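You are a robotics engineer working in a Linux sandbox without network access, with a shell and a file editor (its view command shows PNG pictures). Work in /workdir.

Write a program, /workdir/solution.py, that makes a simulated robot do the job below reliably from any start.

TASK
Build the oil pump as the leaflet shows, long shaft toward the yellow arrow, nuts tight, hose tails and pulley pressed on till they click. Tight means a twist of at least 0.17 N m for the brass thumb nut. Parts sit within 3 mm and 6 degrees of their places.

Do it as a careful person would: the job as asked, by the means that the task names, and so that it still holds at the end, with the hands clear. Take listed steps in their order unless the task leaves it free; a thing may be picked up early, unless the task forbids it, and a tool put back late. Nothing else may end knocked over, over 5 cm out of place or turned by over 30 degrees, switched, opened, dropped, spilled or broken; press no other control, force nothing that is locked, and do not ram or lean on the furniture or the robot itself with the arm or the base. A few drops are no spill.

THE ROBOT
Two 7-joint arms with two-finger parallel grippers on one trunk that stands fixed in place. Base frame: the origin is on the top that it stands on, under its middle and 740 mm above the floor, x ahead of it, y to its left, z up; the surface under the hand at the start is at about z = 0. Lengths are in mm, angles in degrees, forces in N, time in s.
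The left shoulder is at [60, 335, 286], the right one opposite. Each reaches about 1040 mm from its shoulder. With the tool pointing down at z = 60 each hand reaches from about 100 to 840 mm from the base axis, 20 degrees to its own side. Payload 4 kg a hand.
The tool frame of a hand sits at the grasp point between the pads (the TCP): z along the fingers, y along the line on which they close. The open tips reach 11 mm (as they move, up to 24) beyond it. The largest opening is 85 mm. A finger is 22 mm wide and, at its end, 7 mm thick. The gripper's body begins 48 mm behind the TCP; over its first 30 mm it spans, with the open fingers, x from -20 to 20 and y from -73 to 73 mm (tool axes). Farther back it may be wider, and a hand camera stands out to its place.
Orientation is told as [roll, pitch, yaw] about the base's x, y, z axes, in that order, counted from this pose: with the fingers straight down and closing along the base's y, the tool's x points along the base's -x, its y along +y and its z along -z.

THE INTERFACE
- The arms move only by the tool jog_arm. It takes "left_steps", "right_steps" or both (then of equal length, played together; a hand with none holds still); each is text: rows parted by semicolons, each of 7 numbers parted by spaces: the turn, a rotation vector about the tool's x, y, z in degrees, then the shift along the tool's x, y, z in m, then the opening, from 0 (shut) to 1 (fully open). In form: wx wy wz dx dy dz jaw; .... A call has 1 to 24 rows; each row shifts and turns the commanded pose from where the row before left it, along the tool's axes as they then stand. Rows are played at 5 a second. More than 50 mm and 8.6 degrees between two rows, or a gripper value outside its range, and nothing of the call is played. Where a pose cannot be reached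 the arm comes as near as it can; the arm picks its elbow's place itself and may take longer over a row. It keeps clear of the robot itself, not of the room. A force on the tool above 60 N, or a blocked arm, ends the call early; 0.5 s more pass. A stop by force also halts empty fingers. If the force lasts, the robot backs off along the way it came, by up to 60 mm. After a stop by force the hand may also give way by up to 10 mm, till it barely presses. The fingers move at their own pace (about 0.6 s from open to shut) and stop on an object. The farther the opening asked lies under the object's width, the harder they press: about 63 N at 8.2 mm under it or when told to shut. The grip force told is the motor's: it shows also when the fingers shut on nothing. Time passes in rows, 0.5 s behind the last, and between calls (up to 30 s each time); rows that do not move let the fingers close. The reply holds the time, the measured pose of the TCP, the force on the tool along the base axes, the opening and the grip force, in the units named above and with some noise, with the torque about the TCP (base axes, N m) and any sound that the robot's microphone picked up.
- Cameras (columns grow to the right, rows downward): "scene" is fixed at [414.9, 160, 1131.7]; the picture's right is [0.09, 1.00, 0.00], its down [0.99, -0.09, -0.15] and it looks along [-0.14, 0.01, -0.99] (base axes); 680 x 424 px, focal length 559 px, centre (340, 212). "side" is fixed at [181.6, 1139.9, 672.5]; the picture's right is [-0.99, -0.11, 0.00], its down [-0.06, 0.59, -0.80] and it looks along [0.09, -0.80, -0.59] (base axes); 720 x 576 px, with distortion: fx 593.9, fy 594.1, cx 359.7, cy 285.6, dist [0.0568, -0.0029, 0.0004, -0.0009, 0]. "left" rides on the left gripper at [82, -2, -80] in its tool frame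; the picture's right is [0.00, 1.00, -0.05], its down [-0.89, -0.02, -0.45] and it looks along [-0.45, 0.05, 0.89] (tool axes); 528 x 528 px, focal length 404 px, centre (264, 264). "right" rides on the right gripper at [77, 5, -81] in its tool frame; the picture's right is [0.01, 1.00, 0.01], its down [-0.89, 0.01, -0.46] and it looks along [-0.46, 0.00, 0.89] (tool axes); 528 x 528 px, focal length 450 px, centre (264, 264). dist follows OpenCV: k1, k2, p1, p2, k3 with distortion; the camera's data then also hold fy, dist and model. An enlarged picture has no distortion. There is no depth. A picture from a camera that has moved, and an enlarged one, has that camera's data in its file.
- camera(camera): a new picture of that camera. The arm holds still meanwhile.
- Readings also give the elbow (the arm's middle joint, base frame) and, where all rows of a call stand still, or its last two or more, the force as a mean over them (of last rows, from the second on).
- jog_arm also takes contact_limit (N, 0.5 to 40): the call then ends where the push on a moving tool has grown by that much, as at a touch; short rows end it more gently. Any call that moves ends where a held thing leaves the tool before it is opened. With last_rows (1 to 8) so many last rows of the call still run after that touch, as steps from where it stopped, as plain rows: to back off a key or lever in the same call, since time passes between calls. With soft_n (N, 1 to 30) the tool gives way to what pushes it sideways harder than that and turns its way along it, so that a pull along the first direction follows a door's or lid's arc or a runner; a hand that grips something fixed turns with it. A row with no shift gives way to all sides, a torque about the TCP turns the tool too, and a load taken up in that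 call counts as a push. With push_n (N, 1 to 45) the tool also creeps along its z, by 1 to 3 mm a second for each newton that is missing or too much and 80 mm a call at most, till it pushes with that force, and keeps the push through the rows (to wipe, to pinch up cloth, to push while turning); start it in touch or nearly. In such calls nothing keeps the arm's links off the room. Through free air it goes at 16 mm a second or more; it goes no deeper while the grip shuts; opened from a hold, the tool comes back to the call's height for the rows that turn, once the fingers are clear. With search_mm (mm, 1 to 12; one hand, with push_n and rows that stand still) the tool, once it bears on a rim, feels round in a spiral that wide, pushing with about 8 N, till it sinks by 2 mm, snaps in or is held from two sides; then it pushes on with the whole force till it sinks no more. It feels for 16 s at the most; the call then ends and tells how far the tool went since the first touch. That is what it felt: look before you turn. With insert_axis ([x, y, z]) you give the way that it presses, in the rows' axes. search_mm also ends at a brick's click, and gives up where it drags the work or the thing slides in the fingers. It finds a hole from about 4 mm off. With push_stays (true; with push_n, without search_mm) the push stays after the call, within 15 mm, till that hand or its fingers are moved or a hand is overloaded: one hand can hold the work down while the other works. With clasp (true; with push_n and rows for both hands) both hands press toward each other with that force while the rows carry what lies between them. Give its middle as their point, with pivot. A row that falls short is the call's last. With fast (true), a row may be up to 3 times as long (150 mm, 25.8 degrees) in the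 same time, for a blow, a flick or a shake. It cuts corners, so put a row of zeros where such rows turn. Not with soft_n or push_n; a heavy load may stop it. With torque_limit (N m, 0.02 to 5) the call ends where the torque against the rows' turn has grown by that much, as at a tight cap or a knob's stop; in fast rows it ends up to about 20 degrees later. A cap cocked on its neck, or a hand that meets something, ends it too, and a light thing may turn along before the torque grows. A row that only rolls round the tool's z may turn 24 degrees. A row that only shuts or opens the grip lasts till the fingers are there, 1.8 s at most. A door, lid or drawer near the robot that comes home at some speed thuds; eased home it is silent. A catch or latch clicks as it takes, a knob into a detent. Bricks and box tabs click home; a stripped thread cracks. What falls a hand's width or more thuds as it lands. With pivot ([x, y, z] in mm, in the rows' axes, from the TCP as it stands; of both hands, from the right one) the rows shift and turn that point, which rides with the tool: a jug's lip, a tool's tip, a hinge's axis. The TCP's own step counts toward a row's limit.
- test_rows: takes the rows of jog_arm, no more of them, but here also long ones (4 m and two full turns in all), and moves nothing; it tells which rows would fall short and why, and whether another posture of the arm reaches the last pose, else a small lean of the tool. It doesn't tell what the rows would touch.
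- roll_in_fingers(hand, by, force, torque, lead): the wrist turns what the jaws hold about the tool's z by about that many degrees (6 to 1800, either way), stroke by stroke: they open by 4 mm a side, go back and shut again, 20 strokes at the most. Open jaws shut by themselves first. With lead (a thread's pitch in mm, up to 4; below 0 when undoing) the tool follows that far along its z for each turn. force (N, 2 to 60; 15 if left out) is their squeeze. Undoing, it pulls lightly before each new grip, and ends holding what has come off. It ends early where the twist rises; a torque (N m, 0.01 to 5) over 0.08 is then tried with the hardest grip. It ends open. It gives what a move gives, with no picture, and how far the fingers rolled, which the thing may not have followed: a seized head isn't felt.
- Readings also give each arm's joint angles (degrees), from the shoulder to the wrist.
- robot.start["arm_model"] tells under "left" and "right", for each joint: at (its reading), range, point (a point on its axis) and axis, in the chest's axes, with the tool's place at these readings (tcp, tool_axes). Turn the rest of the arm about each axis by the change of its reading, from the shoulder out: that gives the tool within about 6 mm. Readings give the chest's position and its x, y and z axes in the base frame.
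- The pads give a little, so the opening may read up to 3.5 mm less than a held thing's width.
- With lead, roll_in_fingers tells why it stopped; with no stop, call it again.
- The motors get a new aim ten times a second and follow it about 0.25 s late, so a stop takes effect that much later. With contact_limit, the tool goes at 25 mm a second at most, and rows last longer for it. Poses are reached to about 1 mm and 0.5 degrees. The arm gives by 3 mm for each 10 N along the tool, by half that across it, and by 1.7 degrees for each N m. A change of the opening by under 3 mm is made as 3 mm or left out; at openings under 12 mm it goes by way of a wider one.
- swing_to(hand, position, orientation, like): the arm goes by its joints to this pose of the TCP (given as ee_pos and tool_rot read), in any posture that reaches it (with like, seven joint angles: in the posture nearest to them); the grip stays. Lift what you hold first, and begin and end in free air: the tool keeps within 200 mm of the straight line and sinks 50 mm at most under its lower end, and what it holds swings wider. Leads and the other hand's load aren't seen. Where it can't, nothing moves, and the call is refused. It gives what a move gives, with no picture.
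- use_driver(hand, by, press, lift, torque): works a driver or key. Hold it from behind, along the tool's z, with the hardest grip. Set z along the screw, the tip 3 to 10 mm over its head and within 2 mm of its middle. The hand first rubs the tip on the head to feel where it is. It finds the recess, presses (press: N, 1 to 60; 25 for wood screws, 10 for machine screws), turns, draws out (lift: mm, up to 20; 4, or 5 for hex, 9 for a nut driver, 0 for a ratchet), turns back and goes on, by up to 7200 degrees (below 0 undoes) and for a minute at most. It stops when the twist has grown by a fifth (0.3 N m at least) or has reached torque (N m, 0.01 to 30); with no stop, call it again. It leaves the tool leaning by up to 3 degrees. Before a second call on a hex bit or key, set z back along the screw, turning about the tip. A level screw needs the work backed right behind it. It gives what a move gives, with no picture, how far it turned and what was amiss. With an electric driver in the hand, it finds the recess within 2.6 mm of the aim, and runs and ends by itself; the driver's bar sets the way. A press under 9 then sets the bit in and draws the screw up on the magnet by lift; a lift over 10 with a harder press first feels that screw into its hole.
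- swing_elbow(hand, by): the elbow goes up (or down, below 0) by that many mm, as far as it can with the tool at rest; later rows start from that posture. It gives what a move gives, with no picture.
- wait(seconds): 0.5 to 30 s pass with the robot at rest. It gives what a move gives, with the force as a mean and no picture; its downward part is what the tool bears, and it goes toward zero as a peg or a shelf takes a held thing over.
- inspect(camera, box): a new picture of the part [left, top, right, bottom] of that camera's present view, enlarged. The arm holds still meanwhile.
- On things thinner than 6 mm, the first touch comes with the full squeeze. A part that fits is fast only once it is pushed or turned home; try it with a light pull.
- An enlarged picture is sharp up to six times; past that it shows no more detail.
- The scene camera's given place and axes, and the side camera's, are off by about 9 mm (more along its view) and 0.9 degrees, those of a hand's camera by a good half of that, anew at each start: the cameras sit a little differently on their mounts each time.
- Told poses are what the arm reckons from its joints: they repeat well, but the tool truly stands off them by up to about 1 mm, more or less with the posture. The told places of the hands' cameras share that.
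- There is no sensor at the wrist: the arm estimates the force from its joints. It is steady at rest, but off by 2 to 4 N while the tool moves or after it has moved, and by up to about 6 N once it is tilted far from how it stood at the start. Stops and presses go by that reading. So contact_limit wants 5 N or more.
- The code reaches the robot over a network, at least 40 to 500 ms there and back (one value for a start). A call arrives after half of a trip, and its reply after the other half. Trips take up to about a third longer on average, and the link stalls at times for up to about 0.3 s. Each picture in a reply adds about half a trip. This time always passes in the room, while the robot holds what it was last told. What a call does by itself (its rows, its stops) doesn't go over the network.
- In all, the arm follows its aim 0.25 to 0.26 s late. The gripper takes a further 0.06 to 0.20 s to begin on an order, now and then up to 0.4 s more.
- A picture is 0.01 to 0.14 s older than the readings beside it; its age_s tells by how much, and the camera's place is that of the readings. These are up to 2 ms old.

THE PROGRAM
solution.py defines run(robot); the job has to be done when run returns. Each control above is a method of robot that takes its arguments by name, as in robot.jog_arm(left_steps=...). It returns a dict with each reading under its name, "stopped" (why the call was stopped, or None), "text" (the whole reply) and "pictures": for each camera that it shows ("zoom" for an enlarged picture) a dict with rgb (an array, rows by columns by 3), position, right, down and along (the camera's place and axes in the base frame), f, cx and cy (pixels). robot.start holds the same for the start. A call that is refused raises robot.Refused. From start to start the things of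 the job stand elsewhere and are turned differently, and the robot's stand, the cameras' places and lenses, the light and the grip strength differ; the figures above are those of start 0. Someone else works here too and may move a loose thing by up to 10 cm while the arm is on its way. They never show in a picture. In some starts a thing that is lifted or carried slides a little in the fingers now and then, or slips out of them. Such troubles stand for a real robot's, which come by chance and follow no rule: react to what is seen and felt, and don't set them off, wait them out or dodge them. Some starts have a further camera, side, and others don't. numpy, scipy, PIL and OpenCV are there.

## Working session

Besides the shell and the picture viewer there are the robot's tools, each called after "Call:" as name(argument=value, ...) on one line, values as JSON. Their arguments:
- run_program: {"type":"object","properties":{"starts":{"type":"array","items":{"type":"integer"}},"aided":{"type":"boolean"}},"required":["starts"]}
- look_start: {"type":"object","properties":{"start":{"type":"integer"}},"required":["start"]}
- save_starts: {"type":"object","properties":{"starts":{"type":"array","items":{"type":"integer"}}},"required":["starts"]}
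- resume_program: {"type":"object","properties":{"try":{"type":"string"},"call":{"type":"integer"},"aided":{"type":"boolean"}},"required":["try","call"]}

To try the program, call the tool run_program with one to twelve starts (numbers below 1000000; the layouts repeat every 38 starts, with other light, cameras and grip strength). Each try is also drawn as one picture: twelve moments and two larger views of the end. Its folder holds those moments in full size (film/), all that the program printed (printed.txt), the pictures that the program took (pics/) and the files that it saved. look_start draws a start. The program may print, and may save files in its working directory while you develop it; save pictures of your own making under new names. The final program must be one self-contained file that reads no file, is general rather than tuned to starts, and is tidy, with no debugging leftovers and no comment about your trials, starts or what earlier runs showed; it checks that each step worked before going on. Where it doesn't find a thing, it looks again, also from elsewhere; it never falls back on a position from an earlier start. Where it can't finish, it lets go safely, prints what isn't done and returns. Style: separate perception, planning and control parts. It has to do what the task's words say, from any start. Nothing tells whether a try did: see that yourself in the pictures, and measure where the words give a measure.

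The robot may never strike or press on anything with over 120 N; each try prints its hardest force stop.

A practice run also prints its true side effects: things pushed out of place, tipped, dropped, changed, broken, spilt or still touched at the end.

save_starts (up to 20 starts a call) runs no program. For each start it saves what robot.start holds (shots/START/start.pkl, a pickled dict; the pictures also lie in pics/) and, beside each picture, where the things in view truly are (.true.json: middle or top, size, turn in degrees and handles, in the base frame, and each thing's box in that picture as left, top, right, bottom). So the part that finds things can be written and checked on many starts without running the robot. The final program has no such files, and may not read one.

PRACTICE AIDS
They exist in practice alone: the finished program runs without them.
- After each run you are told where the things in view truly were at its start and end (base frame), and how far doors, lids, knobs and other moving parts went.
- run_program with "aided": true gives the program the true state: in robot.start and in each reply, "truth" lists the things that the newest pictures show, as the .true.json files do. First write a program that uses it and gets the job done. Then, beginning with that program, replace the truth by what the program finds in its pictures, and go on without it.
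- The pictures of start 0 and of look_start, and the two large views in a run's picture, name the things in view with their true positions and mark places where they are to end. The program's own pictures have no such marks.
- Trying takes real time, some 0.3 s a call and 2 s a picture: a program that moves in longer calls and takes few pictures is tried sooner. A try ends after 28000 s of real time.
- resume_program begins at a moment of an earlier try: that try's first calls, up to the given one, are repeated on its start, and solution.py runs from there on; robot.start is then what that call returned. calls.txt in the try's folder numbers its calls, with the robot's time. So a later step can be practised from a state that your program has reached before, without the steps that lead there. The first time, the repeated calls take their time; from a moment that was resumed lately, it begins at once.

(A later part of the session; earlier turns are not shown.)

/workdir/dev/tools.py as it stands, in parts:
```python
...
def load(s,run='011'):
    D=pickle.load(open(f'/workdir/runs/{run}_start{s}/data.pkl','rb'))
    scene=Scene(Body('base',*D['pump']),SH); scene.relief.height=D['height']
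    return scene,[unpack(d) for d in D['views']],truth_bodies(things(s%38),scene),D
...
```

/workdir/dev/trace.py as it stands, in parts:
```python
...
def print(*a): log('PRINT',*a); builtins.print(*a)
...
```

```bash
cd /workdir; cat src/60_arm.py; cat src/00_head.py; cat src/15_parts.py
```

```text
# ======================================================================================
# Control
# ======================================================================================

class Setback(Exception):
    """A step did not work out and has to be tried anew."""


class Dropped(Setback):
    """The part has left the fingers."""

    def __init__(self, body):
        super().__init__(f"the {PARTS[body.kind].name} slipped out of the fingers")
        self.body = body


@dataclass
class Load:
    """A part in the fingers."""
    body: Body                # in the tool's frame, as the camera sees it
    bias: np.ndarray          # from there to where it truly is
    width: float

    @property
    def pose(self):
        return self.body.pose @ self.bias


class Arm:
    """One arm with its gripper and camera."""

    def __init__(self, robot, hand):
        self.robot, self.hand = robot, hand
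        self.kinematics = Kinematics(robot.start, hand)
        self.jaw, self.load, self.clicks = WIDEST, None, 0
        self._read(robot.start)
        self.aim = self.pose      # the commanded pose, from which the tool hangs as on a spring
        self.correction = np.eye(4)
        self.lens = View(robot.start["pictures"][hand])
        self.mount = inverse(self.pose) @ self.lens.told
        self.lens.usable = ~self.lens.cover([self.fingers()], 4)
        self.pump_pose = None     # where this arm reckons the pump to be
        self.shunned = []         # tool poses that did not work

    def _read(self, reply):
        rotation = Rotation.from_euler("xyz", reply[f"{self.hand}_tool_rot"], degrees=True).as_matrix()
        self.pose = pose(reply[f"{self.hand}_ee_pos"], rotation @ TOOL_DOWN)
        self.joints = np.array(reply[f"{self.hand}_joint angles"], float)
        self.force = np.array(reply[f"{self.hand}_force"], float)
        self.opening = float(reply[f"{self.hand}_opening"])
        self.stopped = reply["stopped"]
        self.clicks += any(sound in reply["text"].partition("heard:")[2] for sound in ("snap", "click"))

    def call(self, control, path=(), **arguments):
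        """Gives an order that moves the aim along a path, and notices if the part in the fingers gets lost."""
        self._read(getattr(self.robot, control)(**arguments))
        if self.stopped:
            self.aim = nearest_on(path, self.pose) if "line" in self.stopped else self.pose
            if gap(self.aim, self.pose)[0] > 2 + np.linalg.norm(self.force) / 3:
                self.aim = self.pose
        elif path:
            self.aim = path[-1]
        if self.load and self.opening < self.load.width - 2.5:
            load, self.load = self.load, None
            self.grip(0)
            if self.opening < 3:
                raise Dropped(load.body.at(self.pose @ load.pose))
            self.load = Load(load.body, load.bias, self.opening)

    def play(self, poses, **options):
        """Aims at one tool pose after the other, one to a row.  Tells whether all rows were played."""
        for k in range(0, len(poses), 24):
            path, rows = [self.aim] + poses[k:k + 24], []
            for a, b in itertools.pairwise(path):
                step = inverse(a) @ b
                numbers = (*turn_vector(step[:3, :3]), *step[:3, 3] / 1000, self.jaw / WIDEST)
                rows.append(" ".join(f"{number:.6f}" for number in numbers))
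            self.call("jog_arm", path, **{f"{self.hand}_steps": "; ".join(rows)}, **options)
            if self.stopped or max(gap(self.pose, self.aim)) > 15:
                return False
        return True

    def reckon(self):
        """In free air the tool is at its aim but for a little play; this keeps the two from drifting apart."""
        self.aim = blend(self.aim, self.pose, 0.4 if max(gap(self.aim, self.pose)) < 1.5 else 1.0)

    def move(self, goal, step=ROW_MM):
        self.play(straight(self.aim, goal, step) + [goal])
        self.reckon()

    def approach(self, goal, step, force):
        """Moves toward a pose until a touch of this force.  Tells whether it got there."""
        return self.play(straight(self.aim, goal, step), contact_limit=force) and gap(self.pose, goal)[0] < 2.5

    def rest(self):
        self.call("wait", seconds=0.5)

    def swing(self, goal, posture, splits=2):
        """Goes to a pose joint by joint, in halves if need be; this sets the elbow upright.  Tells whether it could."""
        angles = Rotation.from_matrix(goal[:3, :3] @ TOOL_DOWN).as_euler("xyz", degrees=True)
        try:
            self.call("swing_to", [self.aim, goal], hand=self.hand, position=goal[:3, 3].round(2).tolist(),
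                      orientation=angles.round(2).tolist(), like=posture.round(1).tolist())
        except self.robot.Refused:
            self.stopped, between = None, (self.joints + posture) / 2
            halfway = raised(self.kinematics.forward(between)[0], min(goal[2, 3], self.pose[2, 3]))
            stages = (self.kinematics.within_reach(halfway), between), (goal, posture)
            return splits > 0 and all(self.swing(*stage, splits - 1) for stage in stages)
        return not self.stopped

    def travel(self, route):
        """Follows a route: by rows, or by swings if rows would tip the elbow over.  Tells whether it arrived."""
        goal, height = route.goal, route.height
        path = transit(self.kinematics, self.joints, self.aim, goal, height, route.tuck)
        if not self.kinematics.keeps_elbow_up(self.joints, path):
            height += 40
            if self.pose[2, 3] < height - 5:
                self.play(ascent(self.kinematics, self.pose, height))
            for stage in swing_stages(self.kinematics, self.joints, path, height):
                if not self.swing(*stage):
                    break
            if self.stopped:
                return False
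            far = gap(self.pose, self.kinematics.within_reach(raised(goal, height)))[0] > 100
            path = transit(self.kinematics, self.joints, self.aim, goal, height, route.tuck * far)
        arrived = self.play(path + [goal])
        self.reckon()
        if arrived and max(gap(self.aim, goal)) > 2:
            self.move(goal, 12)
        return gap(self.pose, goal)[0] < 5

    def grip(self, opening):
        self.jaw = float(np.clip(opening, 0, WIDEST))
        self.play([self.aim])

    def rise(self, distance):
        self.move(shifted(self.pose, distance * Z), 20)

    def relax(self):
        """Takes all force off the tool."""
        if max(gap(self.aim, self.pose)) > 1:
            self.play(straight(self.aim, self.pose, 8))

    def wiggle(self, centre, radius, swing):
        """Bears down lightly while the tool circles, and swings to and fro about a point."""
        start = shifted(self.aim, Z * (self.pose[2, 3] - self.aim[2, 3]))
        tools = [shifted(spun(start, centre, swing * np.sin(2 * phase)), radius * np.sin(phase) * level(344 * phase))
                 for phase in np.linspace(0, np.pi, 24)]
        self.play([bearing_down(self.kinematics, tool, 3) for tool in tools])
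        self.relax()

    def press(self, force, done):
        """Presses straight down ever harder, up to this force, until `done()`; then eases off."""
        self.relax()
        start, idle, trim = self.pose, self.force, np.zeros(3)
        for _ in range(20):
            push, moved = self.force - idle, (self.pose - start)[:3, 3]
            if done() or push[2] > force or np.linalg.norm(self.force) > 52:
                break
            trim += (0.4 * (push - np.clip(push, -1, 1)) - 0.5 * moved) * (1, 1, 0)
            lead = self.pose[2, 3] - self.aim[2, 3] + min(4.0, 1.2 + (force - push[2]) / 3)
            self.play([bearing_down(self.kinematics, shifted(start, trim + moved * Z), lead)] * 2)
        self.relax()

    def roll(self, angle, step=ROW_DEGREES, **options):
        """Turns the tool about its own axis.  Tells whether it got all the way."""
        angles = np.linspace(0, angle, 1 + int(np.ceil(abs(angle) / step)))[1:]
        return self.play([self.aim @ pose(rotation=turn(Z * part)) for part in angles], **options)

    def fingers(self):
        return gripper(self.pose, self.opening, whole=False)

    def held(self):
        return self.load.body.at(self.pose @ self.load.pose)

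    def let_go(self):
        """Opens the fingers, and lifts them clear of the part."""
        top = self.held().skin[:, 2].max()
        self.relax()
        self.load = None
        self.grip(self.opening + 8)
        self.rise(max(45, top + 15 - self.fingers().skin[:, 2].min()))

    def look(self, point=None, radius=None):
        """A new view from the hand: the whole picture, or enlarged round a point."""
        if point is None:
            return View(self.robot.camera(camera=self.hand)["pictures"][self.hand], self.correction)
        lens = self.lens.seen_from(self.pose @ self.mount @ self.correction)
        size = min(lens.usable.shape)
        half = int(np.clip(radius * lens.pixels_per_mm(point), size / 12, size / 2))
        u, v = np.clip(lens.project(point), half, size - half).astype(int).tolist()
        return self._enlarged([u - half, v - half, u + half, v + half])

    def close_up(self, point, radius):
        """An enlarged view round a point, with the fingers marked as of no use."""
        view = self.look(point, radius)
        view.usable &= ~view.cover([self.fingers()])
        return view

    def look_sharply(self):
        """The whole picture at twice the detail."""
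        size = min(self.lens.usable.shape)
        side = size * 6 // 11
        corners = itertools.product((0, size - side), repeat=2)
        tiles = [self._enlarged([u, v, u + side, v + side]) for u, v in corners]
        return stitched(self.look(), tiles)

    def _enlarged(self, box):
        return View(self.robot.inspect(camera=self.hand, box=box)["pictures"]["zoom"], self.correction)

    def spheres(self):
        return self.kinematics.spheres(self.joints)

    def distrust(self, tool):
        """The cost of a pose near which things have gone wrong."""
        return 40 * sum(d < 20 and a < 35 for d, a in (gap(tool, shunned) for shunned in self.shunned))

    def reluctance(self, tool):
        """The cost of bringing this hand to a pose from where it is."""
        return self.distrust(tool) + abs(self.kinematics.posture(tool) - self.joints).max() / 40


"""Builds the gear oil pump of the leaflet with two arms.

Units are millimetres, degrees and newtons.  A pose is a 4 x 4 matrix.
Layout of the file: geometry, part models, perception, planning, control, the job.
"""
import contextlib
import copy
import functools
import itertools
from dataclasses import dataclass

import cv2
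import numpy as np
from scipy import ndimage
from scipy.optimize import least_squares
from scipy.spatial.transform import Rotation

# ======================================================================================
# Geometry
# ======================================================================================

X, Y, Z = np.eye(3)
HANDS = ("left", "right")
TOOL_DOWN = np.diag([-1.0, 1.0, -1.0])


def rating(option):
    """The cost or merit at the head of a tuple."""
    return option[0]


def unit(v):
    v = np.asarray(v, float)
    return v / np.maximum(np.linalg.norm(v, axis=-1, keepdims=True), 1e-12)


def wrap(angle, period=360.0):
    return (angle + period / 2) % period - period / 2


def heading(v):
    return np.degrees(np.arctan2(v[1], v[0]))


def level(angle):
    """The level unit vector(s) with this heading."""
    a = np.radians(angle)
    return np.stack([np.cos(a), np.sin(a), np.zeros_like(a)], axis=-1)


def angle_between(a, b):
    return np.degrees(np.arccos(np.clip(unit(a) @ unit(b), -1, 1)))


def turn(axis, angle=None):
    """Rotation matrix about an axis, or of a rotation vector given in degrees."""
    vector = np.asarray(axis, float) if angle is None else unit(axis) * angle
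    return cv2.Rodrigues(np.radians(vector))[0]


def turn_vector(rotation):
    return Rotation.from_matrix(rotation).as_rotvec(degrees=True)


def turn_onto(a, b):
    """The shortest rotation that takes direction a to direction b."""
    axis = np.cross(a, b)
    if np.linalg.norm(axis) < 1e-9:
        axis = np.cross(a, X if abs(a[0]) < 0.9 else Y)
    return turn(axis, angle_between(a, b))


def leans(*tilts):
    """No rotation, and those that tip the vertical by these angles to eight sides."""
    return [np.eye(3)] + [turn(level(angle) * tilt) for tilt in tilts for angle in range(0, 360, 45)]


def pose(position=(0, 0, 0), rotation=None):
    result = np.eye(4)
    result[:3, 3] = position
    if rotation is not None:
        result[:3, :3] = rotation
    return result


def inverse(frame):
    rotation = frame[:3, :3].T
    return pose(-rotation @ frame[:3, 3], rotation)


def apply(frame, points):
    return np.asarray(points, float) @ frame[:3, :3].T + frame[:3, 3]


def shifted(frame, offset):
    return pose(frame[:3, 3] + offset, frame[:3, :3])


def spun(tool, centre, angle):
    """A pose turned about the vertical through a point."""
    return pose(centre, turn(Z * angle)) @ shifted(tool, -centre)


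def nudge(change):
    """The pose for three shifts and a rotation vector."""
    return pose(change[:3], turn(change[3:6]))


def gap(a, b):
    """Distance and angle between two poses."""
    cosine = (np.trace(a[:3, :3].T @ b[:3, :3]) - 1) / 2
    return np.linalg.norm(a[:3, 3] - b[:3, 3]), np.degrees(np.arccos(np.clip(cosine, -1, 1)))


def blend(a, b, share):
    rotation = a[:3, :3] @ turn(turn_vector(a[:3, :3].T @ b[:3, :3]) * share)
    return pose(a[:3, 3] + share * (b[:3, 3] - a[:3, 3]), rotation)


# The pump's frame: origin in the middle of the base's top face, x toward the yellow arrow.
# A loose part's frame: origin in the middle of its underside, z up as it sits in the pump.
SHAFTS = ((18, 0), (-18, 0))
DOWELS = ((52, 0), (-52, 0))
STUDS = ((50, 34), (-50, -34), (50, -34), (-50, 34))
PORTS = ((0, 32), (0, -32))
BASE_HEIGHT, PLATE_HEIGHT, STUD_TOP = 33.0, 6.0, 41.0
CASE_TOP, COVER_TOP, PORT_TOP = 20.0, 30.0, 33.0
GEARS, TOOTH_PITCH = ("long gear", "short gear"), 36.0
BLOCK_HEIGHT, BLOCK_SOCKET = 18.0, 13.0


def arrow_shape():
    shape, plate = Shape(4.0), PLATE_HEIGHT - BASE_HEIGHT
    corners = np.array([(67.6, 0, plate), (98.7, -18.5, plate), (98.7, 18.5, plate)])
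    shape.prism(corners, plate + 1)
    shape.loop(corners + 1.8 * Z)
    return shape


def bolts_shape():
    """The base's studs, and the bolts that hold its plate down."""
    shape, plate = Shape(4.0), PLATE_HEIGHT - BASE_HEIGHT
    for at in STUDS:
        shape.revolve([(3, 0), (3, STUD_TOP - 1)], at, rings=False)
        shape.ring(2, STUD_TOP, at)
        bolt = np.sign(at) * (90, 43)
        shape.ring(8.55, plate + 2.8, bolt)
        shape.prism(circle(8.5, plate, bolt, 12), plate + 2.8)
        shape.prism(circle(6, plate, bolt, 12), plate + 7)
    return shape


def base_shape():
    shape, plate = Shape(4.0), PLATE_HEIGHT - BASE_HEIGHT
    shape.prism(rectangle(105, 58, -BASE_HEIGHT), plate)
    shape.loop(rectangle(105, 58, plate))
    shape.prism(rectangle(61, 45, plate, 8), 0)
    shape.loop(rectangle(61.1, 45.1, 0, 8))
    for radius, places in ((10.15, SHAFTS), (5.05, DOWELS)):
        for at in places:
            shape.ring(radius, 0, at)
    shape.include(arrow_shape(), pose())
    shape.include(bolts_shape(), pose())
    return shape


def block_shape():
    shape = Shape(5.0)
    shape.prism(rectangle(115, 52, 0), BLOCK_HEIGHT)
    shape.loop(rectangle(115, 52, BLOCK_HEIGHT))
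    shape.loop(rectangle(115, 52, 0))
    return shape


def turned_shape(profile, bore=None):
    shape = Shape()
    shape.revolve(profile)
    for _, z in (profile[0], profile[-1]) if bore else ():
        shape.ring(bore, z)
    return shape


def gear_shape(upper_shaft):
    shape, bottom, top = Shape(), 13.0, 32.85
    shape.revolve([(4.8, 0), (6, 1.2), (6, bottom)])
    shape.revolve([(13.6, bottom), (13.6, top)], rings=False)
    shape.revolve([(6, top)] + upper_shaft)
    face = np.array([(13.5, -1.58, 0), (17, -1.97, 0), (19.2, -1.32, 0), (21.14, 0, 0)])
    flank = np.array([(13.2, -2.33, 0), (17, -2.72, 0), (19.4, -2.07, 0), (21.6, -0.7, 0)])
    face, flank = np.vstack([face, face[-2::-1] * (1, -1, 1)]), np.vstack([flank, flank[::-1] * (1, -1, 1)])
    for z in (bottom, top):
        shape.ring(13.6, z, keep=lambda p: abs(wrap(heading(p.T), TOOTH_PITCH)) > 10)
    for angle in np.arange(0, 360, TOOTH_PITCH):
        spin = turn(Z, angle).T
        shape.prism(flank @ spin + Z * (bottom + 1), top - 1)
        for z in (bottom, top):
            shape.line(*(face @ spin + Z * z))
        for corner in flank[3:5] @ spin:
            shape.line(corner + Z * (bottom + 1), corner + Z * (top - 1))
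    return shape


def flange_shape(height):
    """The outline and the holes that the case and the cover share."""
    shape = Shape(4.0)
    shape.prism(rectangle(61, 45, 0, 8), height)
    for z in (0, height):
        shape.loop(rectangle(61, 45, z, 8))
        for radius, places in ((3.65, STUDS), (5.2, DOWELS)):
            for at in places:
                shape.ring(radius, z, at)
    return shape


def case_shape():
    shape = flange_shape(CASE_TOP)
    slot = np.array([(7.1, 21, 0), (7.1, 35.3, 0), (2.9, 39.2, 0), (-2.9, 39.2, 0), (-7.1, 35.3, 0), (-7.1, 21, 0)])
    for z, side in itertools.product((0, CASE_TOP), (1, -1)):
        shape.ring(22.75, z, (18 * side, 0), keep=lambda p: p[:, 0] * side > 7.5)
        shape.line(*(slot * side + Z * z))
    return shape


def cover_shape():
    shape = flange_shape(10)
    for at in SHAFTS:
        shape.revolve([(12.9, 10), (12.9, 25), (12.1, 25.8)], at)
        shape.ring(6.4, 0, at)
    shape.ring(6.4, 25.8, SHAFTS[0])
    for at in PORTS:
        shape.revolve([(10.4, 10), (10.4, 12.6)], at)
        shape.ring(6.4, 13, at)
    return shape


def tail_shape():
    shape = Shape()
    shape.revolve([(4.2, 0), (5.5, 1.45), (5.5, 4.05), (5.5, 5.95), (5.5, 11)])
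    hexagon = circle(17 / np.sqrt(3), 11, count=6) @ turn(Z, 30).T
    shape.prism(hexagon, 20)
    shape.loop(hexagon)
    shape.loop(hexagon + Z * 9)
    for corner in hexagon:
        shape.line(corner, corner + Z * 9)
    shape.revolve([(5.12, 20)] + [(r, z) for z in (24.9, 30.9, 36.9) for r in (5.12, 6.47)] + [(5.12, 42.4)])
    shape.ring(3.95, 42.4)
    return shape


SHAPES = {
    "base": base_shape(),
    "arrow": arrow_shape(),
    "bolts": bolts_shape(),
    "block": block_shape(),
    "bush": turned_shape([(9.2, 0), (10, 0.8), (10, 13.1), (9.2, 13.9)], bore=7.0),
    "dowel": turned_shape([(3.7, 0), (5, 1.3), (5, 40.7), (3.7, 42)]),
    "case": case_shape(),
    "long gear": gear_shape([(6, 73.45), (5.55, 73.9), (4, 73.9), (4, 84.9), (2.9, 86)]),
    "short gear": gear_shape([(6, 44.7), (4.8, 45.9)]),
    "cover": cover_shape(),
    "nut": turned_shape([(7.25, 0), (7.8, 0.55), (7.8, 9.7), (12.5, 9.7), (12.5, 20.05), (11.65, 20.9)], bore=4.1),
    "hose tail": tail_shape(),
    "pulley": turned_shape([(24, 0), (24, 3), (17.5, 7), (17.5, 9), (24, 13), (24, 16)], bore=4.2),
}


@dataclass(frozen=True)
class Pinch:
    """A place to grip, in the part's frame.  The fingers stay on this side of the height `floor`."""
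    point: tuple
    width: float
    floor: float
    across: tuple = None      # the closing direction; None on a round part
    most_tilt: float = 60.0
    shoulder: float = 0.0     # radius of what sticks out under the floor
    surcharge: float = 0.0


@dataclass(frozen=True)
class Part:
    name: str
    period: float             # turn about its axis after which it is the same; 0 if round
    reversible: bool          # the same upside down
    pinches: tuple
    places: tuple             # where it goes in the pump
    home: float               # height of its underside when it is seated
    mouth: float              # and when it first meets what guides it
    crowns: tuple             # points on its top to press on, in its own frame
    fit: str                  # "loose", "tight", "snap" or "thread"

    @property
    def release(self):
        """The height down to which the fingers can take it."""
        return max(self.home, 1 - self.pinches[0].floor)


def end_to_end(length):
    """The pinch for a part that lies where the fingers cannot get beside it."""
    return Pinch((0, 0, length / 2), length, -np.inf, (0, 0, 1), 45, surcharge=50)


GEAR_TEETH = Pinch((0, 0, 23), 43, -np.inf, surcharge=50)
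CASE_WALLS = tuple([Pinch((x, y, 12), 25.1, 4, (0, 1, 0), 15) for x in (18, -18) for y in (32.45, -32.45)]
                   + [Pinch((x, 0, 12), 23.1, 4, (1, 0, 0), 15) for x in (49.45, -49.45)])

# In the leaflet's order.
PARTS = {
    "bush": Part("bronze bush", 0, True,
                 (Pinch((0, 0, 11.5), 20, 7), Pinch((0, 0, 11), 20, 1.5, surcharge=90), end_to_end(13.9)),
                 SHAFTS, -13.9, 0, ((0, 0, 13.9),), "tight"),
    "dowel": Part("dowel pin", 0, True, (Pinch((0, 0, 34), 10, 16), end_to_end(42)),
                  DOWELS, -14, 0, ((0, 0, 42),), "tight"),
    "case": Part("gear case", 180, True, CASE_WALLS,
                 ((0, 0),), 0, STUD_TOP, ((20, 32, 20), (-20, -32, 20)), "loose"),
    "long gear": Part("long shaft gear", TOOTH_PITCH, False,
                      (Pinch((0, 0, 48), 12, 37, shoulder=22), Pinch((0, 0, 64), 12, 37, shoulder=22, surcharge=10),
                       GEAR_TEETH),
                      SHAFTS[:1], -13, CASE_TOP - 13, ((0, 0, 86),), "loose"),
    "short gear": Part("short shaft gear", TOOTH_PITCH, True,
                       (Pinch((0, 0, 41), 12, 34.5, shoulder=22), GEAR_TEETH, end_to_end(45.9)),
                       SHAFTS[1:], -13, CASE_TOP - 13, ((0, 0, 45.9),), "loose"),
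    "cover": Part("pump cover", 360, False,
                  (Pinch((0, 0, 19), 61.8, 12, (1, 0, 0), 45, 45),
                   Pinch((-18, 0, 20), 25.8, 14, (0, 1, 0), 30, 60, 40)),
                  ((0, 0),), CASE_TOP, 73, ((-18, 0, 25.8),), "loose"),
    "nut": Part("brass thumb nut", 0, False,
                (Pinch((0, 0, 16), 25, 9), Pinch((0, 0, 3), 15.6, 8.5, shoulder=12.5, surcharge=15), end_to_end(20.9)),
                STUDS, COVER_TOP, STUD_TOP, ((0, 0, 20.9),), "thread"),
    "hose tail": Part("hose tail", 60, False,
                      (Pinch((0, 0, 34), 12.9, 21, shoulder=10),
                       Pinch((0, 0, 15.5), 18.5, -np.inf, most_tilt=40, surcharge=30),
                       Pinch((0, 0, 3.5), 18.5, -np.inf, most_tilt=10, surcharge=60), end_to_end(42.4)),
                      PORTS, PORT_TOP - 11, PORT_TOP, ((0, 0, 42.4),), "snap"),
    "pulley": Part("belt pulley", 0, True, (Pinch((0, 0, 8), 48, 1), end_to_end(16)),
                   SHAFTS[:1], 61, 73, ((0, 0, 16),), "snap"),
}

# The tilts at which things come to rest.
USUAL_TILTS = dict.fromkeys(["block", *PARTS], (0,)) | {"hose tail": (96,)}
ODD_TILTS = {"bush": (90,), "dowel": (90,), "long gear": (40, 90, 108), "short gear": (40, 90), "cover": (180,),
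             "nut": (63, 90, 180), "hose tail": (0, 72, 180), "pulley": (90,)}

WIDEST = 85.0
PAD_HALF, PAD_CORNER = 11.0, 4.0


def fingertip(opening):
    """How far the fingertips reach beyond the TCP: they swing on parallel links."""
    return np.sqrt(57.15 ** 2 - (opening / 2 - 4.9) ** 2) - 32


@functools.cache
def gripper_shape(opening, whole):
    """The fingers and their links in the tool frame; the whole hand has its body and cameras too."""
    shape, tip, inner = Shape(6.0), fingertip(opening), opening / 2
    boxes = []
    if whole:
        shape.solid(rectangle(20, max(66, inner + 34), tip - 86), rectangle(20, inner + 34, tip - 50))
        shape.loop(rectangle(20, inner + 34, tip - 50))
        boxes = [(0, 0, 20, max(66, inner + 34), -95, tip - 86), (0, 0, 42, 42, -200, -80), (-44, 0, 12, 17, -126, -82),
                 (82, 0, 22, 21, -120, -74), (40, 0, 40, 45, -180, -130)]
    for side in (1, -1):
        for half, thick, low, high in ((PAD_HALF, 7, 0, 6.5), (PAD_HALF, 13.5, 6.5, 40), (14, 32, 40, 60)):
            boxes.append((0, side * (inner + thick / 2), half, thick / 2, tip - high, tip - low))
    for x, y, half_x, half_y, back, front in boxes:
        shape.prism(rectangle(half_x, half_y, back) + (x, y, 0), front)
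        shape.loop(rectangle(half_x, half_y, front) + (x, y, 0))
    return shape


def gripper(tool, opening, whole=True):
    return Body("gripper", tool, shape=gripper_shape(round(opening), whole))


def pads_shape(opening):
    """The edges of the finger pads that a hand's own camera sees."""
    shape, tip = Shape(0.7), fingertip(opening)
    for side in (1, -1):
        face, rubber, back = side * (opening / 2 + np.array([0, 1.55, 6.6]))
        shape.prism(rectangle(PAD_HALF, 3.3, tip - 38) + Y * (face + back) / 2, tip - PAD_CORNER)
        for x, y in ((PAD_HALF, face), (PAD_HALF, rubber), (PAD_HALF, back), (-PAD_HALF, face)):
            shape.line((x, y, tip - 34), (x, y, tip - 5))
        shape.line((10.28, face, tip - 1.71), (10.28, back, tip - 1.71))
        shape.line((PAD_HALF, back, tip - 38), (PAD_HALF, face, tip - 38), (-PAD_HALF, face, tip - 38))
    return shape


def mast():
    """The foot and the pole of the robot's camera mast."""
    foot, pole = Shape(), Shape(10.0)
    foot.revolve([(54, -12), (54, 6), (49, 6), (49, 55), (35, 62), (35, 84)])
    foot.prism(rectangle(96, 26, 84) - 28 * X, 110)
    foot.loop(rectangle(96, 26, 110) - 28 * X)
    pole.solid(circle(20, 110, (-12, 0), 8), circle(20, 850, (-160, 0), 8))
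    pole.line((8, 0, 110), (-140, 0, 850))
    return [Body("robot", pose(), shape=shape) for shape in (foot, pole)]


def column(shoulder):
    """The part of an arm that stands still."""
    shape = Shape()
    shape.prism(rectangle(52, 52, -12), 3)
    shape.revolve([(48, 3), (48, 60), (48, 120), (50, 180), (62, 240), (62, 335)])
    return Body("robot", pose(shoulder * (1, 1, 0)), shape=shape)
```

```bash
cd /workdir; ps aux | grep python | head; cat /tmp/bash_jobs.1000/11839584d453/stderr | tail; ./lg.sh 027_start1141 672 712 260; cat lg.sh; cat dev/log.py
```

```text
agent    31172  0.0  0.0   4320  2640 ?        S    00:44   0:00 grep python
 #672 jog_ r 2 {cl: 12} t 1664.1 [225.2,44.0,75.0] [0.0,0.0,-180.0] F [0.0,-1.2,-0.1] M [0.16,0.06,-0.01] o 59.1 0.0
 #673 jog_ r 12 {cl: 9} t 1667.4 [225.3,43.7,20.0] [-0.1,0.0,-180.0] F [-0.7,-1.0,-0.5] M [0.1,-0.05,-0.08] o 59.1 0.1
 #674 jog_ r 1 t 1669.4 [225.3,43.8,20.3] [-0.1,0.0,-180.0] F [-0.6,-1.2,-0.1] M [0.14,0.0,-0.09] o 44.9 87.2
 #675 held False [ 0.08 -0.02 0.11] [0.02 0.07 0. ] score 0.709
 #675 held False [-0.04 0.01 0.07] [0.02 0.07 0. ] score 0.708
 #676 jog_ r 6 t 1672.3 [225.2,43.5,45.3] [-0.1,0.0,-180.0] F [-0.9,-1.0,-1.6] M [0.17,-0.31,-0.14] o 44.9 87.4
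 #677 jog_ r 7 t 1674.8 [319.6,116.9,141.1] [0.0,-0.2,-170.5] F [-0.6,-0.8,-0.5] M [0.12,-0.14,-0.09] o 44.9 87.6
 #678 held True [0.08 0.15 0.09] [ 0.07 -0.01 0.01] score 0.709
 #679 jog_ r 3 t 1677.8 [319.9,117.2,127.4] [0.0,-0.2,-170.4] F [-0.7,-1.1,0.7] M [0.04,-0.03,-0.07] o 44.4 83.9
 #680 pump [-0.27 0.54 0.05] score 0.526
 #681 jog_ r 1 {cl: 10} t 1680.1 [318.4,115.9,123.1] [0.0,-0.2,-170.4] F [-1.4,-1.9,-1.0] M [0.29,-0.03,-0.09] o 44.4 83.5
 #682 jog_ r 6 {cl: 8} t 1682.2 [319.6,117.0,110.3] [-0.1,-0.1,-170.4] F [-0.9,-3.5,6.3] M [0.24,0.08,-0.15] o 44.4 84.5
 #683 jog_ r 1 t 1683.3 [319.6,117.0,110.3] [0.0,-0.2,-170.4] F [-0.1,-2.1,1.1] M [0.27,0.05,-0.15] o 44.4 84.1
 #684 jog_ r 2 t 1684.5 [319.6,116.9,110.3] [-0.2,0.0,-170.4] F [-0.1,-2.8,6.9] M [0.18,0.05,-0.14] o 44.4 83.8
 #685 jog_ r 2 t 1685.8 [319.5,116.8,110.3] [-0.4,0.1,-170.4] F [-0.9,-2.0,12.9] M [0.18,0.06,-0.13] o 44.4 84.5
 #686 jog_ r 2 t 1687.0 [319.5,116.7,110.3] [-0.6,0.3,-170.4] F [-0.3,-2.0,19.1] M [0.11,0.04,-0.13] o 44.4 84.6
 #687 jog_ r 2 t 1688.2 [319.4,116.7,110.3] [-0.8,0.5,-170.5] F [0.3,-2.0,25.2] M [0.09,0.03,-0.13] o 44.4 84.1
 #688 jog_ r 2 t 1689.4 [319.4,116.5,110.3] [-1.0,0.6,-170.4] F [-0.7,-1.3,30.9] M [0.09,0.0,-0.15] o 44.4 84.1
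 #689 jog_ r 2 t 1690.6 [319.3,116.5,110.1] [-1.1,0.9,-170.6] F [-0.8,-2.2,37.1] M [0.04,-0.02,-0.25] o 44.4 84.6
 #690 jog_ r 2 t 1691.9 [319.2,116.5,109.8] [-1.2,1.1,-170.6] F [-1.7,-2.4,42.0] M [0.01,-0.04,-0.23] o 44.4 84.3
 #691 jog_ r 2 t 1693.1 [318.7,116.4,105.2] [-1.2,1.2,-170.6] F [0.2,0.0,37.1] M [-0.15,-0.23,-0.23] o 43.7 76.2
 #692 jog_ r 4 t 1694.7 [318.8,116.2,105.2] [-1.2,1.2,-170.5] F [-0.2,-1.7,0.8] M [0.14,-0.06,-0.21] o 43.7 75.1
 #692 lowered True [18.27 0.01 57.06]
 #693 jog_ r 1 t 1696.1 [318.8,116.2,105.1] [-1.2,1.2,-170.5] F [-0.2,-1.6,0.5] M [0.13,-0.07,-0.21] o 52.0 0.1
 #694 jog_ r 4 t 1698.0 [318.9,116.3,150.1] [-1.2,1.2,-170.5] F [-0.9,-0.8,0.0] M [0.03,-0.19,-0.09] o 52.0 0.0
 #695 pump [ 0.06 -0.1 0.03] score 0.543
 #695 seated pulley [-0.12 -0.09 1.49] [ 0.06 -0.17 0.03] score 0.777
 #696 jog_ r 3 t 1701.0 [319.9,116.0,156.9] [-0.2,0.2,179.5] F [-0.9,-1.1,-1.0] M [0.08,-0.21,-0.19] o 0.0 70.3
 #697 jog_ r 1 t 1702.0 [319.8,116.1,157.2] [-0.2,0.2,179.5] F [-0.8,-1.2,-0.9] M [0.08,-0.19,-0.19] o 0.0 70.2
 #698 jog_ r 12 {cl: 8} t 1705.3 [319.2,116.0,125.2] [-0.2,0.1,-180.0] F [-0.9,-2.3,6.1] M [0.12,-0.03,-0.03] o 0.0 77.0
 #699 jog_ r 1 t 1706.3 [318.1,116.0,125.3] [-0.1,0.1,180.0] F [-0.2,-1.5,0.9] M [0.24,-0.06,-0.04] o 0.0 77.7
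 #700 jog_ r 2 t 1707.5 [318.0,115.8,125.3] [-0.4,0.3,-180.0] F [0.1,-0.8,6.1] M [0.27,-0.06,-0.02] o 0.0 77.9
 #701 jog_ r 2 t 1708.7 [317.9,115.7,125.4] [-0.6,0.4,-180.0] F [0.6,-1.3,12.1] M [0.26,-0.02,-0.03] o 0.0 78.1
 #702 jog_ r 2 t 1710.0 [317.9,115.6,125.4] [-0.8,0.6,180.0] F [1.4,-1.3,18.0] M [0.27,-0.01,-0.02] o 0.0 78.2
 #703 jog_ r 2 t 1711.2 [317.7,115.5,125.4] [-1.2,0.6,180.0] F [0.9,-0.3,24.0] M [0.29,0.02,-0.03] o 0.0 69.1
 #704 jog_ r 2 t 1712.5 [317.7,115.4,125.4] [-1.4,0.8,180.0] F [1.0,-1.0,30.2] M [0.25,0.04,-0.02] o 0.0 69.8
 #705 jog_ r 2 t 1713.7 [317.7,115.4,125.4] [-1.5,0.8,-180.0] F [-0.1,-1.8,36.7] M [0.22,0.06,-0.03] o 0.0 69.4
 #706 jog_ r 2 t 1714.9 [317.6,115.3,125.4] [-1.7,1.0,180.0] F [0.7,-1.7,41.0] M [0.22,0.04,-0.02] o 0.0 69.5
 #707 jog_ r 2 t 1716.1 [317.6,115.2,125.4] [-1.7,1.0,180.0] F [0.0,-2.8,44.6] M [0.18,0.06,-0.02] o 0.0 77.6
 #708 jog_ r 4 t 1717.8 [316.6,115.5,125.6] [-1.7,0.9,-179.9] F [-0.2,-2.1,0.2] M [0.21,-0.03,-0.05] o 0.0 69.7
 #709 jog_ r 4 t 1719.4 [315.9,115.3,175.7] [-1.7,0.9,-180.0] F [-0.7,-1.2,-0.6] M [0.15,-0.16,-0.14] o 0.0 69.7
 #709 felt rise 0.62
 #709 PRINT The oil pump is built.
 #710 jog_ r 2 t 1721.0 [315.5,114.5,261.7] [-1.7,0.9,-179.9] F [-0.5,-0.7,-1.2] M [0.05,-0.11,0.04] o 0.0 69.6
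 #711 swin r 1 {position: [440.1,-330.0,370.0],orientation: [0.0,0.0,100.0],like: [-0.2,9.1,0.0,84.9,-0.0,86.0,-79.8]} t 1724.8 [439.7,-329.9,369.4] [-0.3,0.0,99.9] F [0.7,-1.3,-1.1] M [0.27,0.0,-0.03] o 0.0 69.6
 #712 jog_ r 3 t 1726.3 [439.7,-329.9,369.3] [-0.2,0.0,100.0] F [0.6,-1.3,-1.2] M [0.27,0.0,-0.05] o 0.0 69.8
#!/bin/bash
# lg.sh run_dir from to  -> log lines by call number
awk -v a=$2 -v b=$3 '{n=substr($2,2)+0; if ($2 ~ /^#/ && n>=a && n<=b) {$1=""; print}}' runs/$1/log.txt | grep -v HOOK | sed -e 's/, /,/g' -e "s/'//g" -e 's/ q3 [-0-9.]*//' -e 's/contact_limit/cl/' | cut -c1-${4:-330}
import pickle,time,builtins,os,traceback
from PIL import Image
np.set_printoptions(suppress=True,precision=2,linewidth=200)
_calls=open('calls.pkl','wb'); _log=open('log.txt','w'); _t0=time.time(); _n=[0]
def log(*a): builtins.print('%.0f #%d'%(time.time()-_t0,_n[0]),*[round(float(x),3) if isinstance(x,(float,np.floating)) else x for x in a],file=_log,flush=True)
def snap(tag,v,bodies=(),others=()):
    im=v.rgb.copy()
    for b,col in zip(bodies,itertools.cycle([(255,0,0),(0,90,255),(255,0,255),(0,255,255)])):
        rows=visible_edges(b,v,[o for o in list(others)+list(bodies) if o is not b])
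        for u in v.project(b.world(rows[:,:3])): cv2.circle(im,(int(round(u[0]*16)),int(round(u[1]*16))),18,col,-1,cv2.LINE_AA,4)
    Image.fromarray(im).save('d%03d_%s.jpg'%(_n[0],tag.replace(' ','')),quality=88)
class Spy:
    def __init__(s,r): s.r=r; s.start=r.start; s.Refused=r.Refused; s.truth={}; s.last=None
    def __getattr__(s,name):
        f=getattr(s.r,name)
        def g(**k):
            _n[0]+=1
            try: r=f(**k)
            except Exception as e: log('REFUSED',name,str(e)[:300]); raise
            s.last=r; pickle.dump((_n[0],name,k,{a:b for a,b in r.items() if a not in('pictures','truth')}),_calls); _calls.flush()
            if name not in('camera','inspect','wait'):
                h=k.get('hand') or ('left' if 'left_steps' in k else 'right')
                rest=[l for l in r['text'].split('\n') if l and 'joints allow' not in l and not l.startswith(('left_','right_','t:','chest')) and l not in (r['stopped'] or '')]
                if h+'_ee_pos' in r: log('  ',name[:4],h[0],k.get(h+'_steps','').count(';')+1,{a:b for a,b in k.items() if 'steps' not in a and a not in('hand','insert_axis')} or '','t',r['t'],r[h+'_ee_pos'],r[h+'_tool_rot'],'F',r[h+'_force'],'M',r[h+'_moment'],'o',r[h+'_opening'],r[h+'_finger_force'],'q3',r[h+'_joint angles'][2],(r['stopped'] or '').replace('the force on the tool changed by as much as was asked; the commanded pose now lies on the rows\' line, as far along as the tool got','TOUCH').replace('; the commanded pose is now the measured one',' =M'),' | '.join(rest)[:400])
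                else: log(name,r['text'][:300])
            return r
        return g
```

```bash
cd /workdir; cat > dev/q18.py <<'EOF'
import pickle,sys,glob,re
import numpy as np
def calls(run):
    f=open(run+'/calls.pkl','rb'); out=[]
    while True:
        try: out.append(pickle.load(f))
        except Exception: break
    return out
for run in sorted(sum([glob.glob('/workdir/runs/'+a) for a in sys.argv[1:]],[])):
    try: C=calls(run)
    except Exception: continue
    J=[c for c in C if c[1]=='jog_arm']
    s=''
    for i,(n,name,k,r) in enumerate(J):
        if 'snap' in r['text'].partition('heard:')[2] or 'click' in r['text'].partition('heard:')[2]:
            h='left' if 'left_steps' in k else 'right'
            p=J[i-1][3]; 
            # first touch
            j=i-1
            while j>0 and 'contact_limit' not in J[j][2]: j-=1
            s+=' | #%d F %.0f->%.0f dz %.1f (touch %.1f) o %.0f'%(n,p[h+'_force'][2],r[h+'_force'][2],r[h+'_ee_pos'][2]-p[h+'_ee_pos'][2],J[j][3][h+'_ee_pos'][2]-p[h+'_ee_pos'][2],r[h+'_opening'])
    if s: print(run.split('/')[-1],s)
EOF
python3 dev/q18.py '02[0-7]*' '01*'
```

```text
017_start1  | #676 F 29->33 dz -3.9 (touch 1.2) o 12 | #706 F 32->37 dz -1.0 (touch 2.9) o 11 | #748 F 10->17 dz -1.1 (touch 0.2) o 44
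017_start13  | #653 F 29->34 dz -1.4 (touch 1.6) o 12 | #717 F 23->28 dz -1.2 (touch 1.9) o 12 | #755 F 13->19 dz -1.8 (touch 0.3) o 46
018_start24  | #583 F 11->18 dz -1.6 (touch 0.2) o 12 | #625 F 22->28 dz -1.2 (touch 0.4) o 12 | #647 F 12->17 dz -1.0 (touch 0.2) o 45
018_start34  | #662 F 26->29 dz -1.0 (touch 0.7) o 12 | #709 F 23->27 dz -0.8 (touch 1.1) o 12 | #735 F 29->34 dz -0.6 (touch 0.5) o 46
018_start36  | #669 F 24->34 dz -0.9 (touch 0.6) o 12 | #707 F 24->31 dz -1.1 (touch 0.7) o 12 | #728 F 15->21 dz -0.9 (touch 0.2) o 44
018_start4  | #570 F 23->31 dz -1.1 (touch 1.0) o 12 | #628 F 32->37 dz -1.2 (touch 1.0) o 12 | #650 F 25->30 dz -1.0 (touch 0.2) o 46
019_start18  | #926 F 22->26 dz -1.1 (touch 0.2) o 0 | #978 F 19->23 dz -0.7 (touch 0.2) o 0 | #1002 F 28->21 dz -7.2 (touch 0.3) o 44
019_start19  | #556 F 28->32 dz -1.0 (touch 1.0) o 11 | #599 F 29->38 dz -1.4 (touch 0.7) o 11 | #618 F 12->20 dz -1.1 (touch 0.1) o 45
019_start2  | #661 F 27->33 dz -1.5 (touch 4.2) o 12 | #737 F 22->29 dz -1.1 (touch 0.3) o 0 | #762 F 36->1 dz -4.2 (touch 1.7) o 46
019_start25  | #563 F 26->30 dz -0.6 (touch 1.1) o 12 | #607 F 26->34 dz -0.7 (touch 0.7) o 12 | #629 F 27->35 dz -0.9 (touch 0.4) o 45
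019_start3  | #658 F 29->36 dz -0.8 (touch 4.0) o 12 | #702 F 25->30 dz -1.7 (touch 0.8) o 12 | #727 F 21->28 dz -1.1 (touch 0.3) o 47
019_start5  | #633 F 30->35 dz -1.5 (touch 0.5) o 12
020_start44  | #1197 F 35->40 dz -0.7 (touch 2.2) o 11 | #1250 F 25->29 dz -1.8 (touch 0.7) o 11 | #1292 F 26->29 dz -1.0 (touch 0.5) o 44
020_start47  | #932 F 8->17 dz -0.9 (touch 0.3) o 12 | #994 F 7->16 dz -1.1 (touch 0.1) o 11
020_start50  | #1541 F 21->28 dz -1.0 (touch 0.7) o 11 | #1604 F 24->28 dz -0.8 (touch 0.7) o 11 | #1647 F 26->30 dz -0.7 (touch 0.5) o 44
024_start52  | #584 F 19->26 dz -1.5 (touch 0.4) o 11 | #626 F 24->27 dz -1.0 (touch 0.9) o 12 | #666 F 26->33 dz -1.2 (touch 0.3) o 0
024_start53  | #579 F 10->15 dz -1.3 (touch 0.2) o 12 | #622 F 15->20 dz -1.2 (touch 0.3) o 12 | #650 F 29->36 dz -0.9 (touch 0.5) o 46
024_start55  | #1270 F 21->27 dz -1.5 (touch 3.3) o 12 | #1308 F 14->21 dz -1.9 (touch 0.4) o 12 | #1345 F 24->30 dz -1.1 (touch 0.3) o 0
024_start58  | #609 F 18->24 dz -1.0 (touch 0.4) o 12 | #651 F 15->20 dz -1.3 (touch 0.4) o 12 | #685 F 24->30 dz -1.0 (touch 0.2) o 0
024_start59  | #573 F 28->34 dz -0.6 (touch 1.1) o 12 | #616 F 24->30 dz -1.0 (touch 0.5) o 12 | #642 F 24->29 dz -0.8 (touch 0.5) o 46
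024_start60  | #936 F 26->30 dz -1.0 (touch 0.6) o 12 | #977 F 22->26 dz -1.3 (touch 0.3) o 12 | #999 F 25->31 dz -0.6 (touch 0.4) o 46
024_start61  | #560 F 16->22 dz -1.0 (touch 0.8) o 12 | #602 F 17->25 dz -1.4 (touch 0.3) o 12 | #621 F 10->15 dz -0.9 (touch 0.2) o 46
024_start64  | #610 F 27->33 dz -0.8 (touch 0.8) o 12 | #632 F 26->33 dz -1.0 (touch 0.8) o 12 | #653 F 9->16 dz -1.4 (touch 0.0) o 46
024_start65  | #625 F 33->28 dz -6.3 (touch 1.8) o 12 | #712 F 29->34 dz -0.9 (touch 0.4) o 0 | #729 F 8->13 dz -1.0 (touch 0.2) o 47
024_start66  | #559 F 20->25 dz -1.0 (touch 0.8) o 12 | #609 F 20->25 dz -0.7 (touch 0.6) o 12 | #634 F 28->32 dz -1.1 (touch 0.4) o 46
024_start75  | #734 F 29->33 dz -2.4 (touch 4.1) o 11 | #774 F 27->33 dz -1.4 (touch 0.8) o 11 | #796 F 20->25 dz -1.2 (touch 0.3) o 45
025_start1028  | #627 F 25->30 dz -1.2 (touch 4.0) o 12 | #673 F 18->22 dz -1.1 (touch 0.4) o 12 | #698 F 15->23 dz -0.9 (touch 0.2) o 45
025_start1031  | #590 F 28->35 dz -1.3 (touch 4.2) o 12 | #636 F 25->29 dz -1.1 (touch 0.9) o 12 | #659 F 30->36 dz -1.2 (touch 2.5) o 46
025_start1037  | #641 F 28->34 dz -1.0 (touch 0.5) o 12 | #710 F 26->32 dz -1.1 (touch 0.5) o 12 | #730 F 17->23 dz -0.8 (touch 0.3) o 44
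025_start1050  | #598 F 18->26 dz -0.8 (touch 0.7) o 12 | #641 F 18->26 dz -0.9 (touch 0.4) o 12 | #662 F 7->12 dz -0.8 (touch 0.1) o 46
025_start1055  | #628 F 20->25 dz -1.4 (touch 0.5) o 12 | #670 F 15->22 dz -1.1 (touch 0.5) o 12 | #690 F 8->13 dz -1.0 (touch 0.0) o 47
025_start1056  | #646 F 22->29 dz -1.1 (touch 1.0) o 12 | #707 F 22->28 dz -1.0 (touch 0.5) o 12 | #730 F 28->35 dz -0.8 (touch 0.5) o 46
025_start1057  | #637 F 23->29 dz -1.3 (touch 0.5) o 11 | #685 F 28->32 dz -1.0 (touch 0.8) o 11 | #710 F 23->30 dz -1.0 (touch 0.2) o 43
025_start1058  | #562 F 28->34 dz -0.9 (touch 0.6) o 0 | #607 F 27->32 dz -1.1 (touch 1.0) o 12 | #629 F 26->33 dz -0.7 (touch 0.4) o 47
025_start1059  | #601 F 3->9 dz -1.4 (touch -0.3) o 12 | #788 F 11->19 dz -1.0 (touch 0.1) o 12 | #815 F 26->31 dz -0.9 (touch 0.4) o 44
025_start1060  | #592 F 14->18 dz -0.9 (touch 0.6) o 12 | #635 F 24->29 dz -1.1 (touch 1.0) o 12 | #658 F 10->14 dz -0.9 (touch 0.0) o 48
025_start1061  | #607 F 28->36 dz -1.1 (touch 0.5) o 12 | #648 F 30->35 dz -1.0 (touch 0.6) o 12 | #675 F 26->32 dz -0.7 (touch 0.3) o 48
025_start1062  | #613 F 31->35 dz -1.1 (touch 0.5) o 0 | #651 F 23->27 dz -1.1 (touch 0.9) o 12 | #670 F 7->12 dz -1.2 (touch 0.2) o 44
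026_start82  | #1091 F 27->30 dz -0.8 (touch 0.6) o 0 | #1136 F 26->32 dz -1.4 (touch 0.7) o 11 | #1177 F 8->14 dz -0.9 (touch 0.1) o 44
026_start88  | #1327 F 26->34 dz -0.9 (touch 0.8) o 11 | #1389 F 25->30 dz -1.2 (touch 0.7) o 11 | #1431 F 7->11 dz -1.1 (touch 0.2) o 44
026_start91  | #965 F 28->35 dz -0.7 (touch 4.0) o 12 | #1028 F 26->31 dz -1.9 (touch 2.4) o 12
026_start96  | #1158 F 28->34 dz -1.4 (touch 1.1) o 12
027_start1141  | #621 F 10->17 dz -1.0 (touch 0.2) o 12 | #644 F 10->18 dz -0.8 (touch 0.2) o 12
027_start1144  | #569 F 27->34 dz -1.3 (touch 0.7) o 12 | #610 F 32->39 dz -0.8 (touch 0.9) o 12 | #638 F 30->38 dz -1.0 (touch 0.4) o 46
027_start1150  | #612 F 28->32 dz -1.0 (touch 0.8) o 12 | #661 F 20->28 dz -1.0 (touch 0.4) o 12 | #689 F 30->34 dz -0.6 (touch 0.5) o 46
027_start1158  | #650 F 29->33 dz -1.1 (touch 0.6) o 12 | #697 F 27->34 dz -0.9 (touch 1.0) o 12 | #720 F 19->25 dz -1.1 (touch 0.3) o 44
027_start1159  | #608 F 29->32 dz -0.7 (touch 1.6) o 11 | #654 F 31->34 dz -1.0 (touch 0.9) o 11 | #679 F 20->28 dz -0.8 (touch 0.3) o 45
```

```bash
cd /workdir; ls runs/027_start1141 | tail -30; ls runs/027_start1141/film; cat runs/027_start1141/*.txt | grep -i -E "pulley" | tail -12 | cut -c1-600
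```

```text
k634_held.pkl
k637_held.pkl
k648_seat.pkl
k653_loose.pkl
k657_held.pkl
k669_watch.pkl
k671_loose.pkl
k675_held.pkl
k678_held.pkl
k695_seat.pkl
log.txt
pics
printed.txt
s069_bush.pkl
s093_bush.pkl
s116_dowel.pkl
s151_dowel.pkl
s184_case.pkl
s200_longgear.pkl
s219_shortgear.pkl
s248_cover.pkl
s269_nut.pkl
s345_nut.pkl
s435_nut.pkl
s512_nut.pkl
s586_hosetail.pkl
s625_hosetail.pkl
s648_pulley.pkl
solution.py
start.pkl
00_0s.png
01_48s.png
02_110s.png
03_194s.png
04_268s.png
05_419s.png
06_593s.png
07_914s.png
08_1069s.png
09_1255s.png
10_1553s.png
11_1726s.png
3060 #648 ===== pulley (18, 0)
3082 #653 recognise pulley -> pulley [-1.06 -1.22  0.05] ang 0.041 tilt 0.002 score 0.908
3101 #660 PRINT Trying again: the belt pulley slipped out of the fingers.
3122 #671 recognise pulley -> pulley [-0.18  0.12 -0.03] ang 0.053 tilt 0.001 score 0.866
3185 #695 seated pulley [-0.12 -0.09  1.49] [ 0.06 -0.17  0.03] score 0.777
Trying again: the belt pulley slipped out of the fingers.
```

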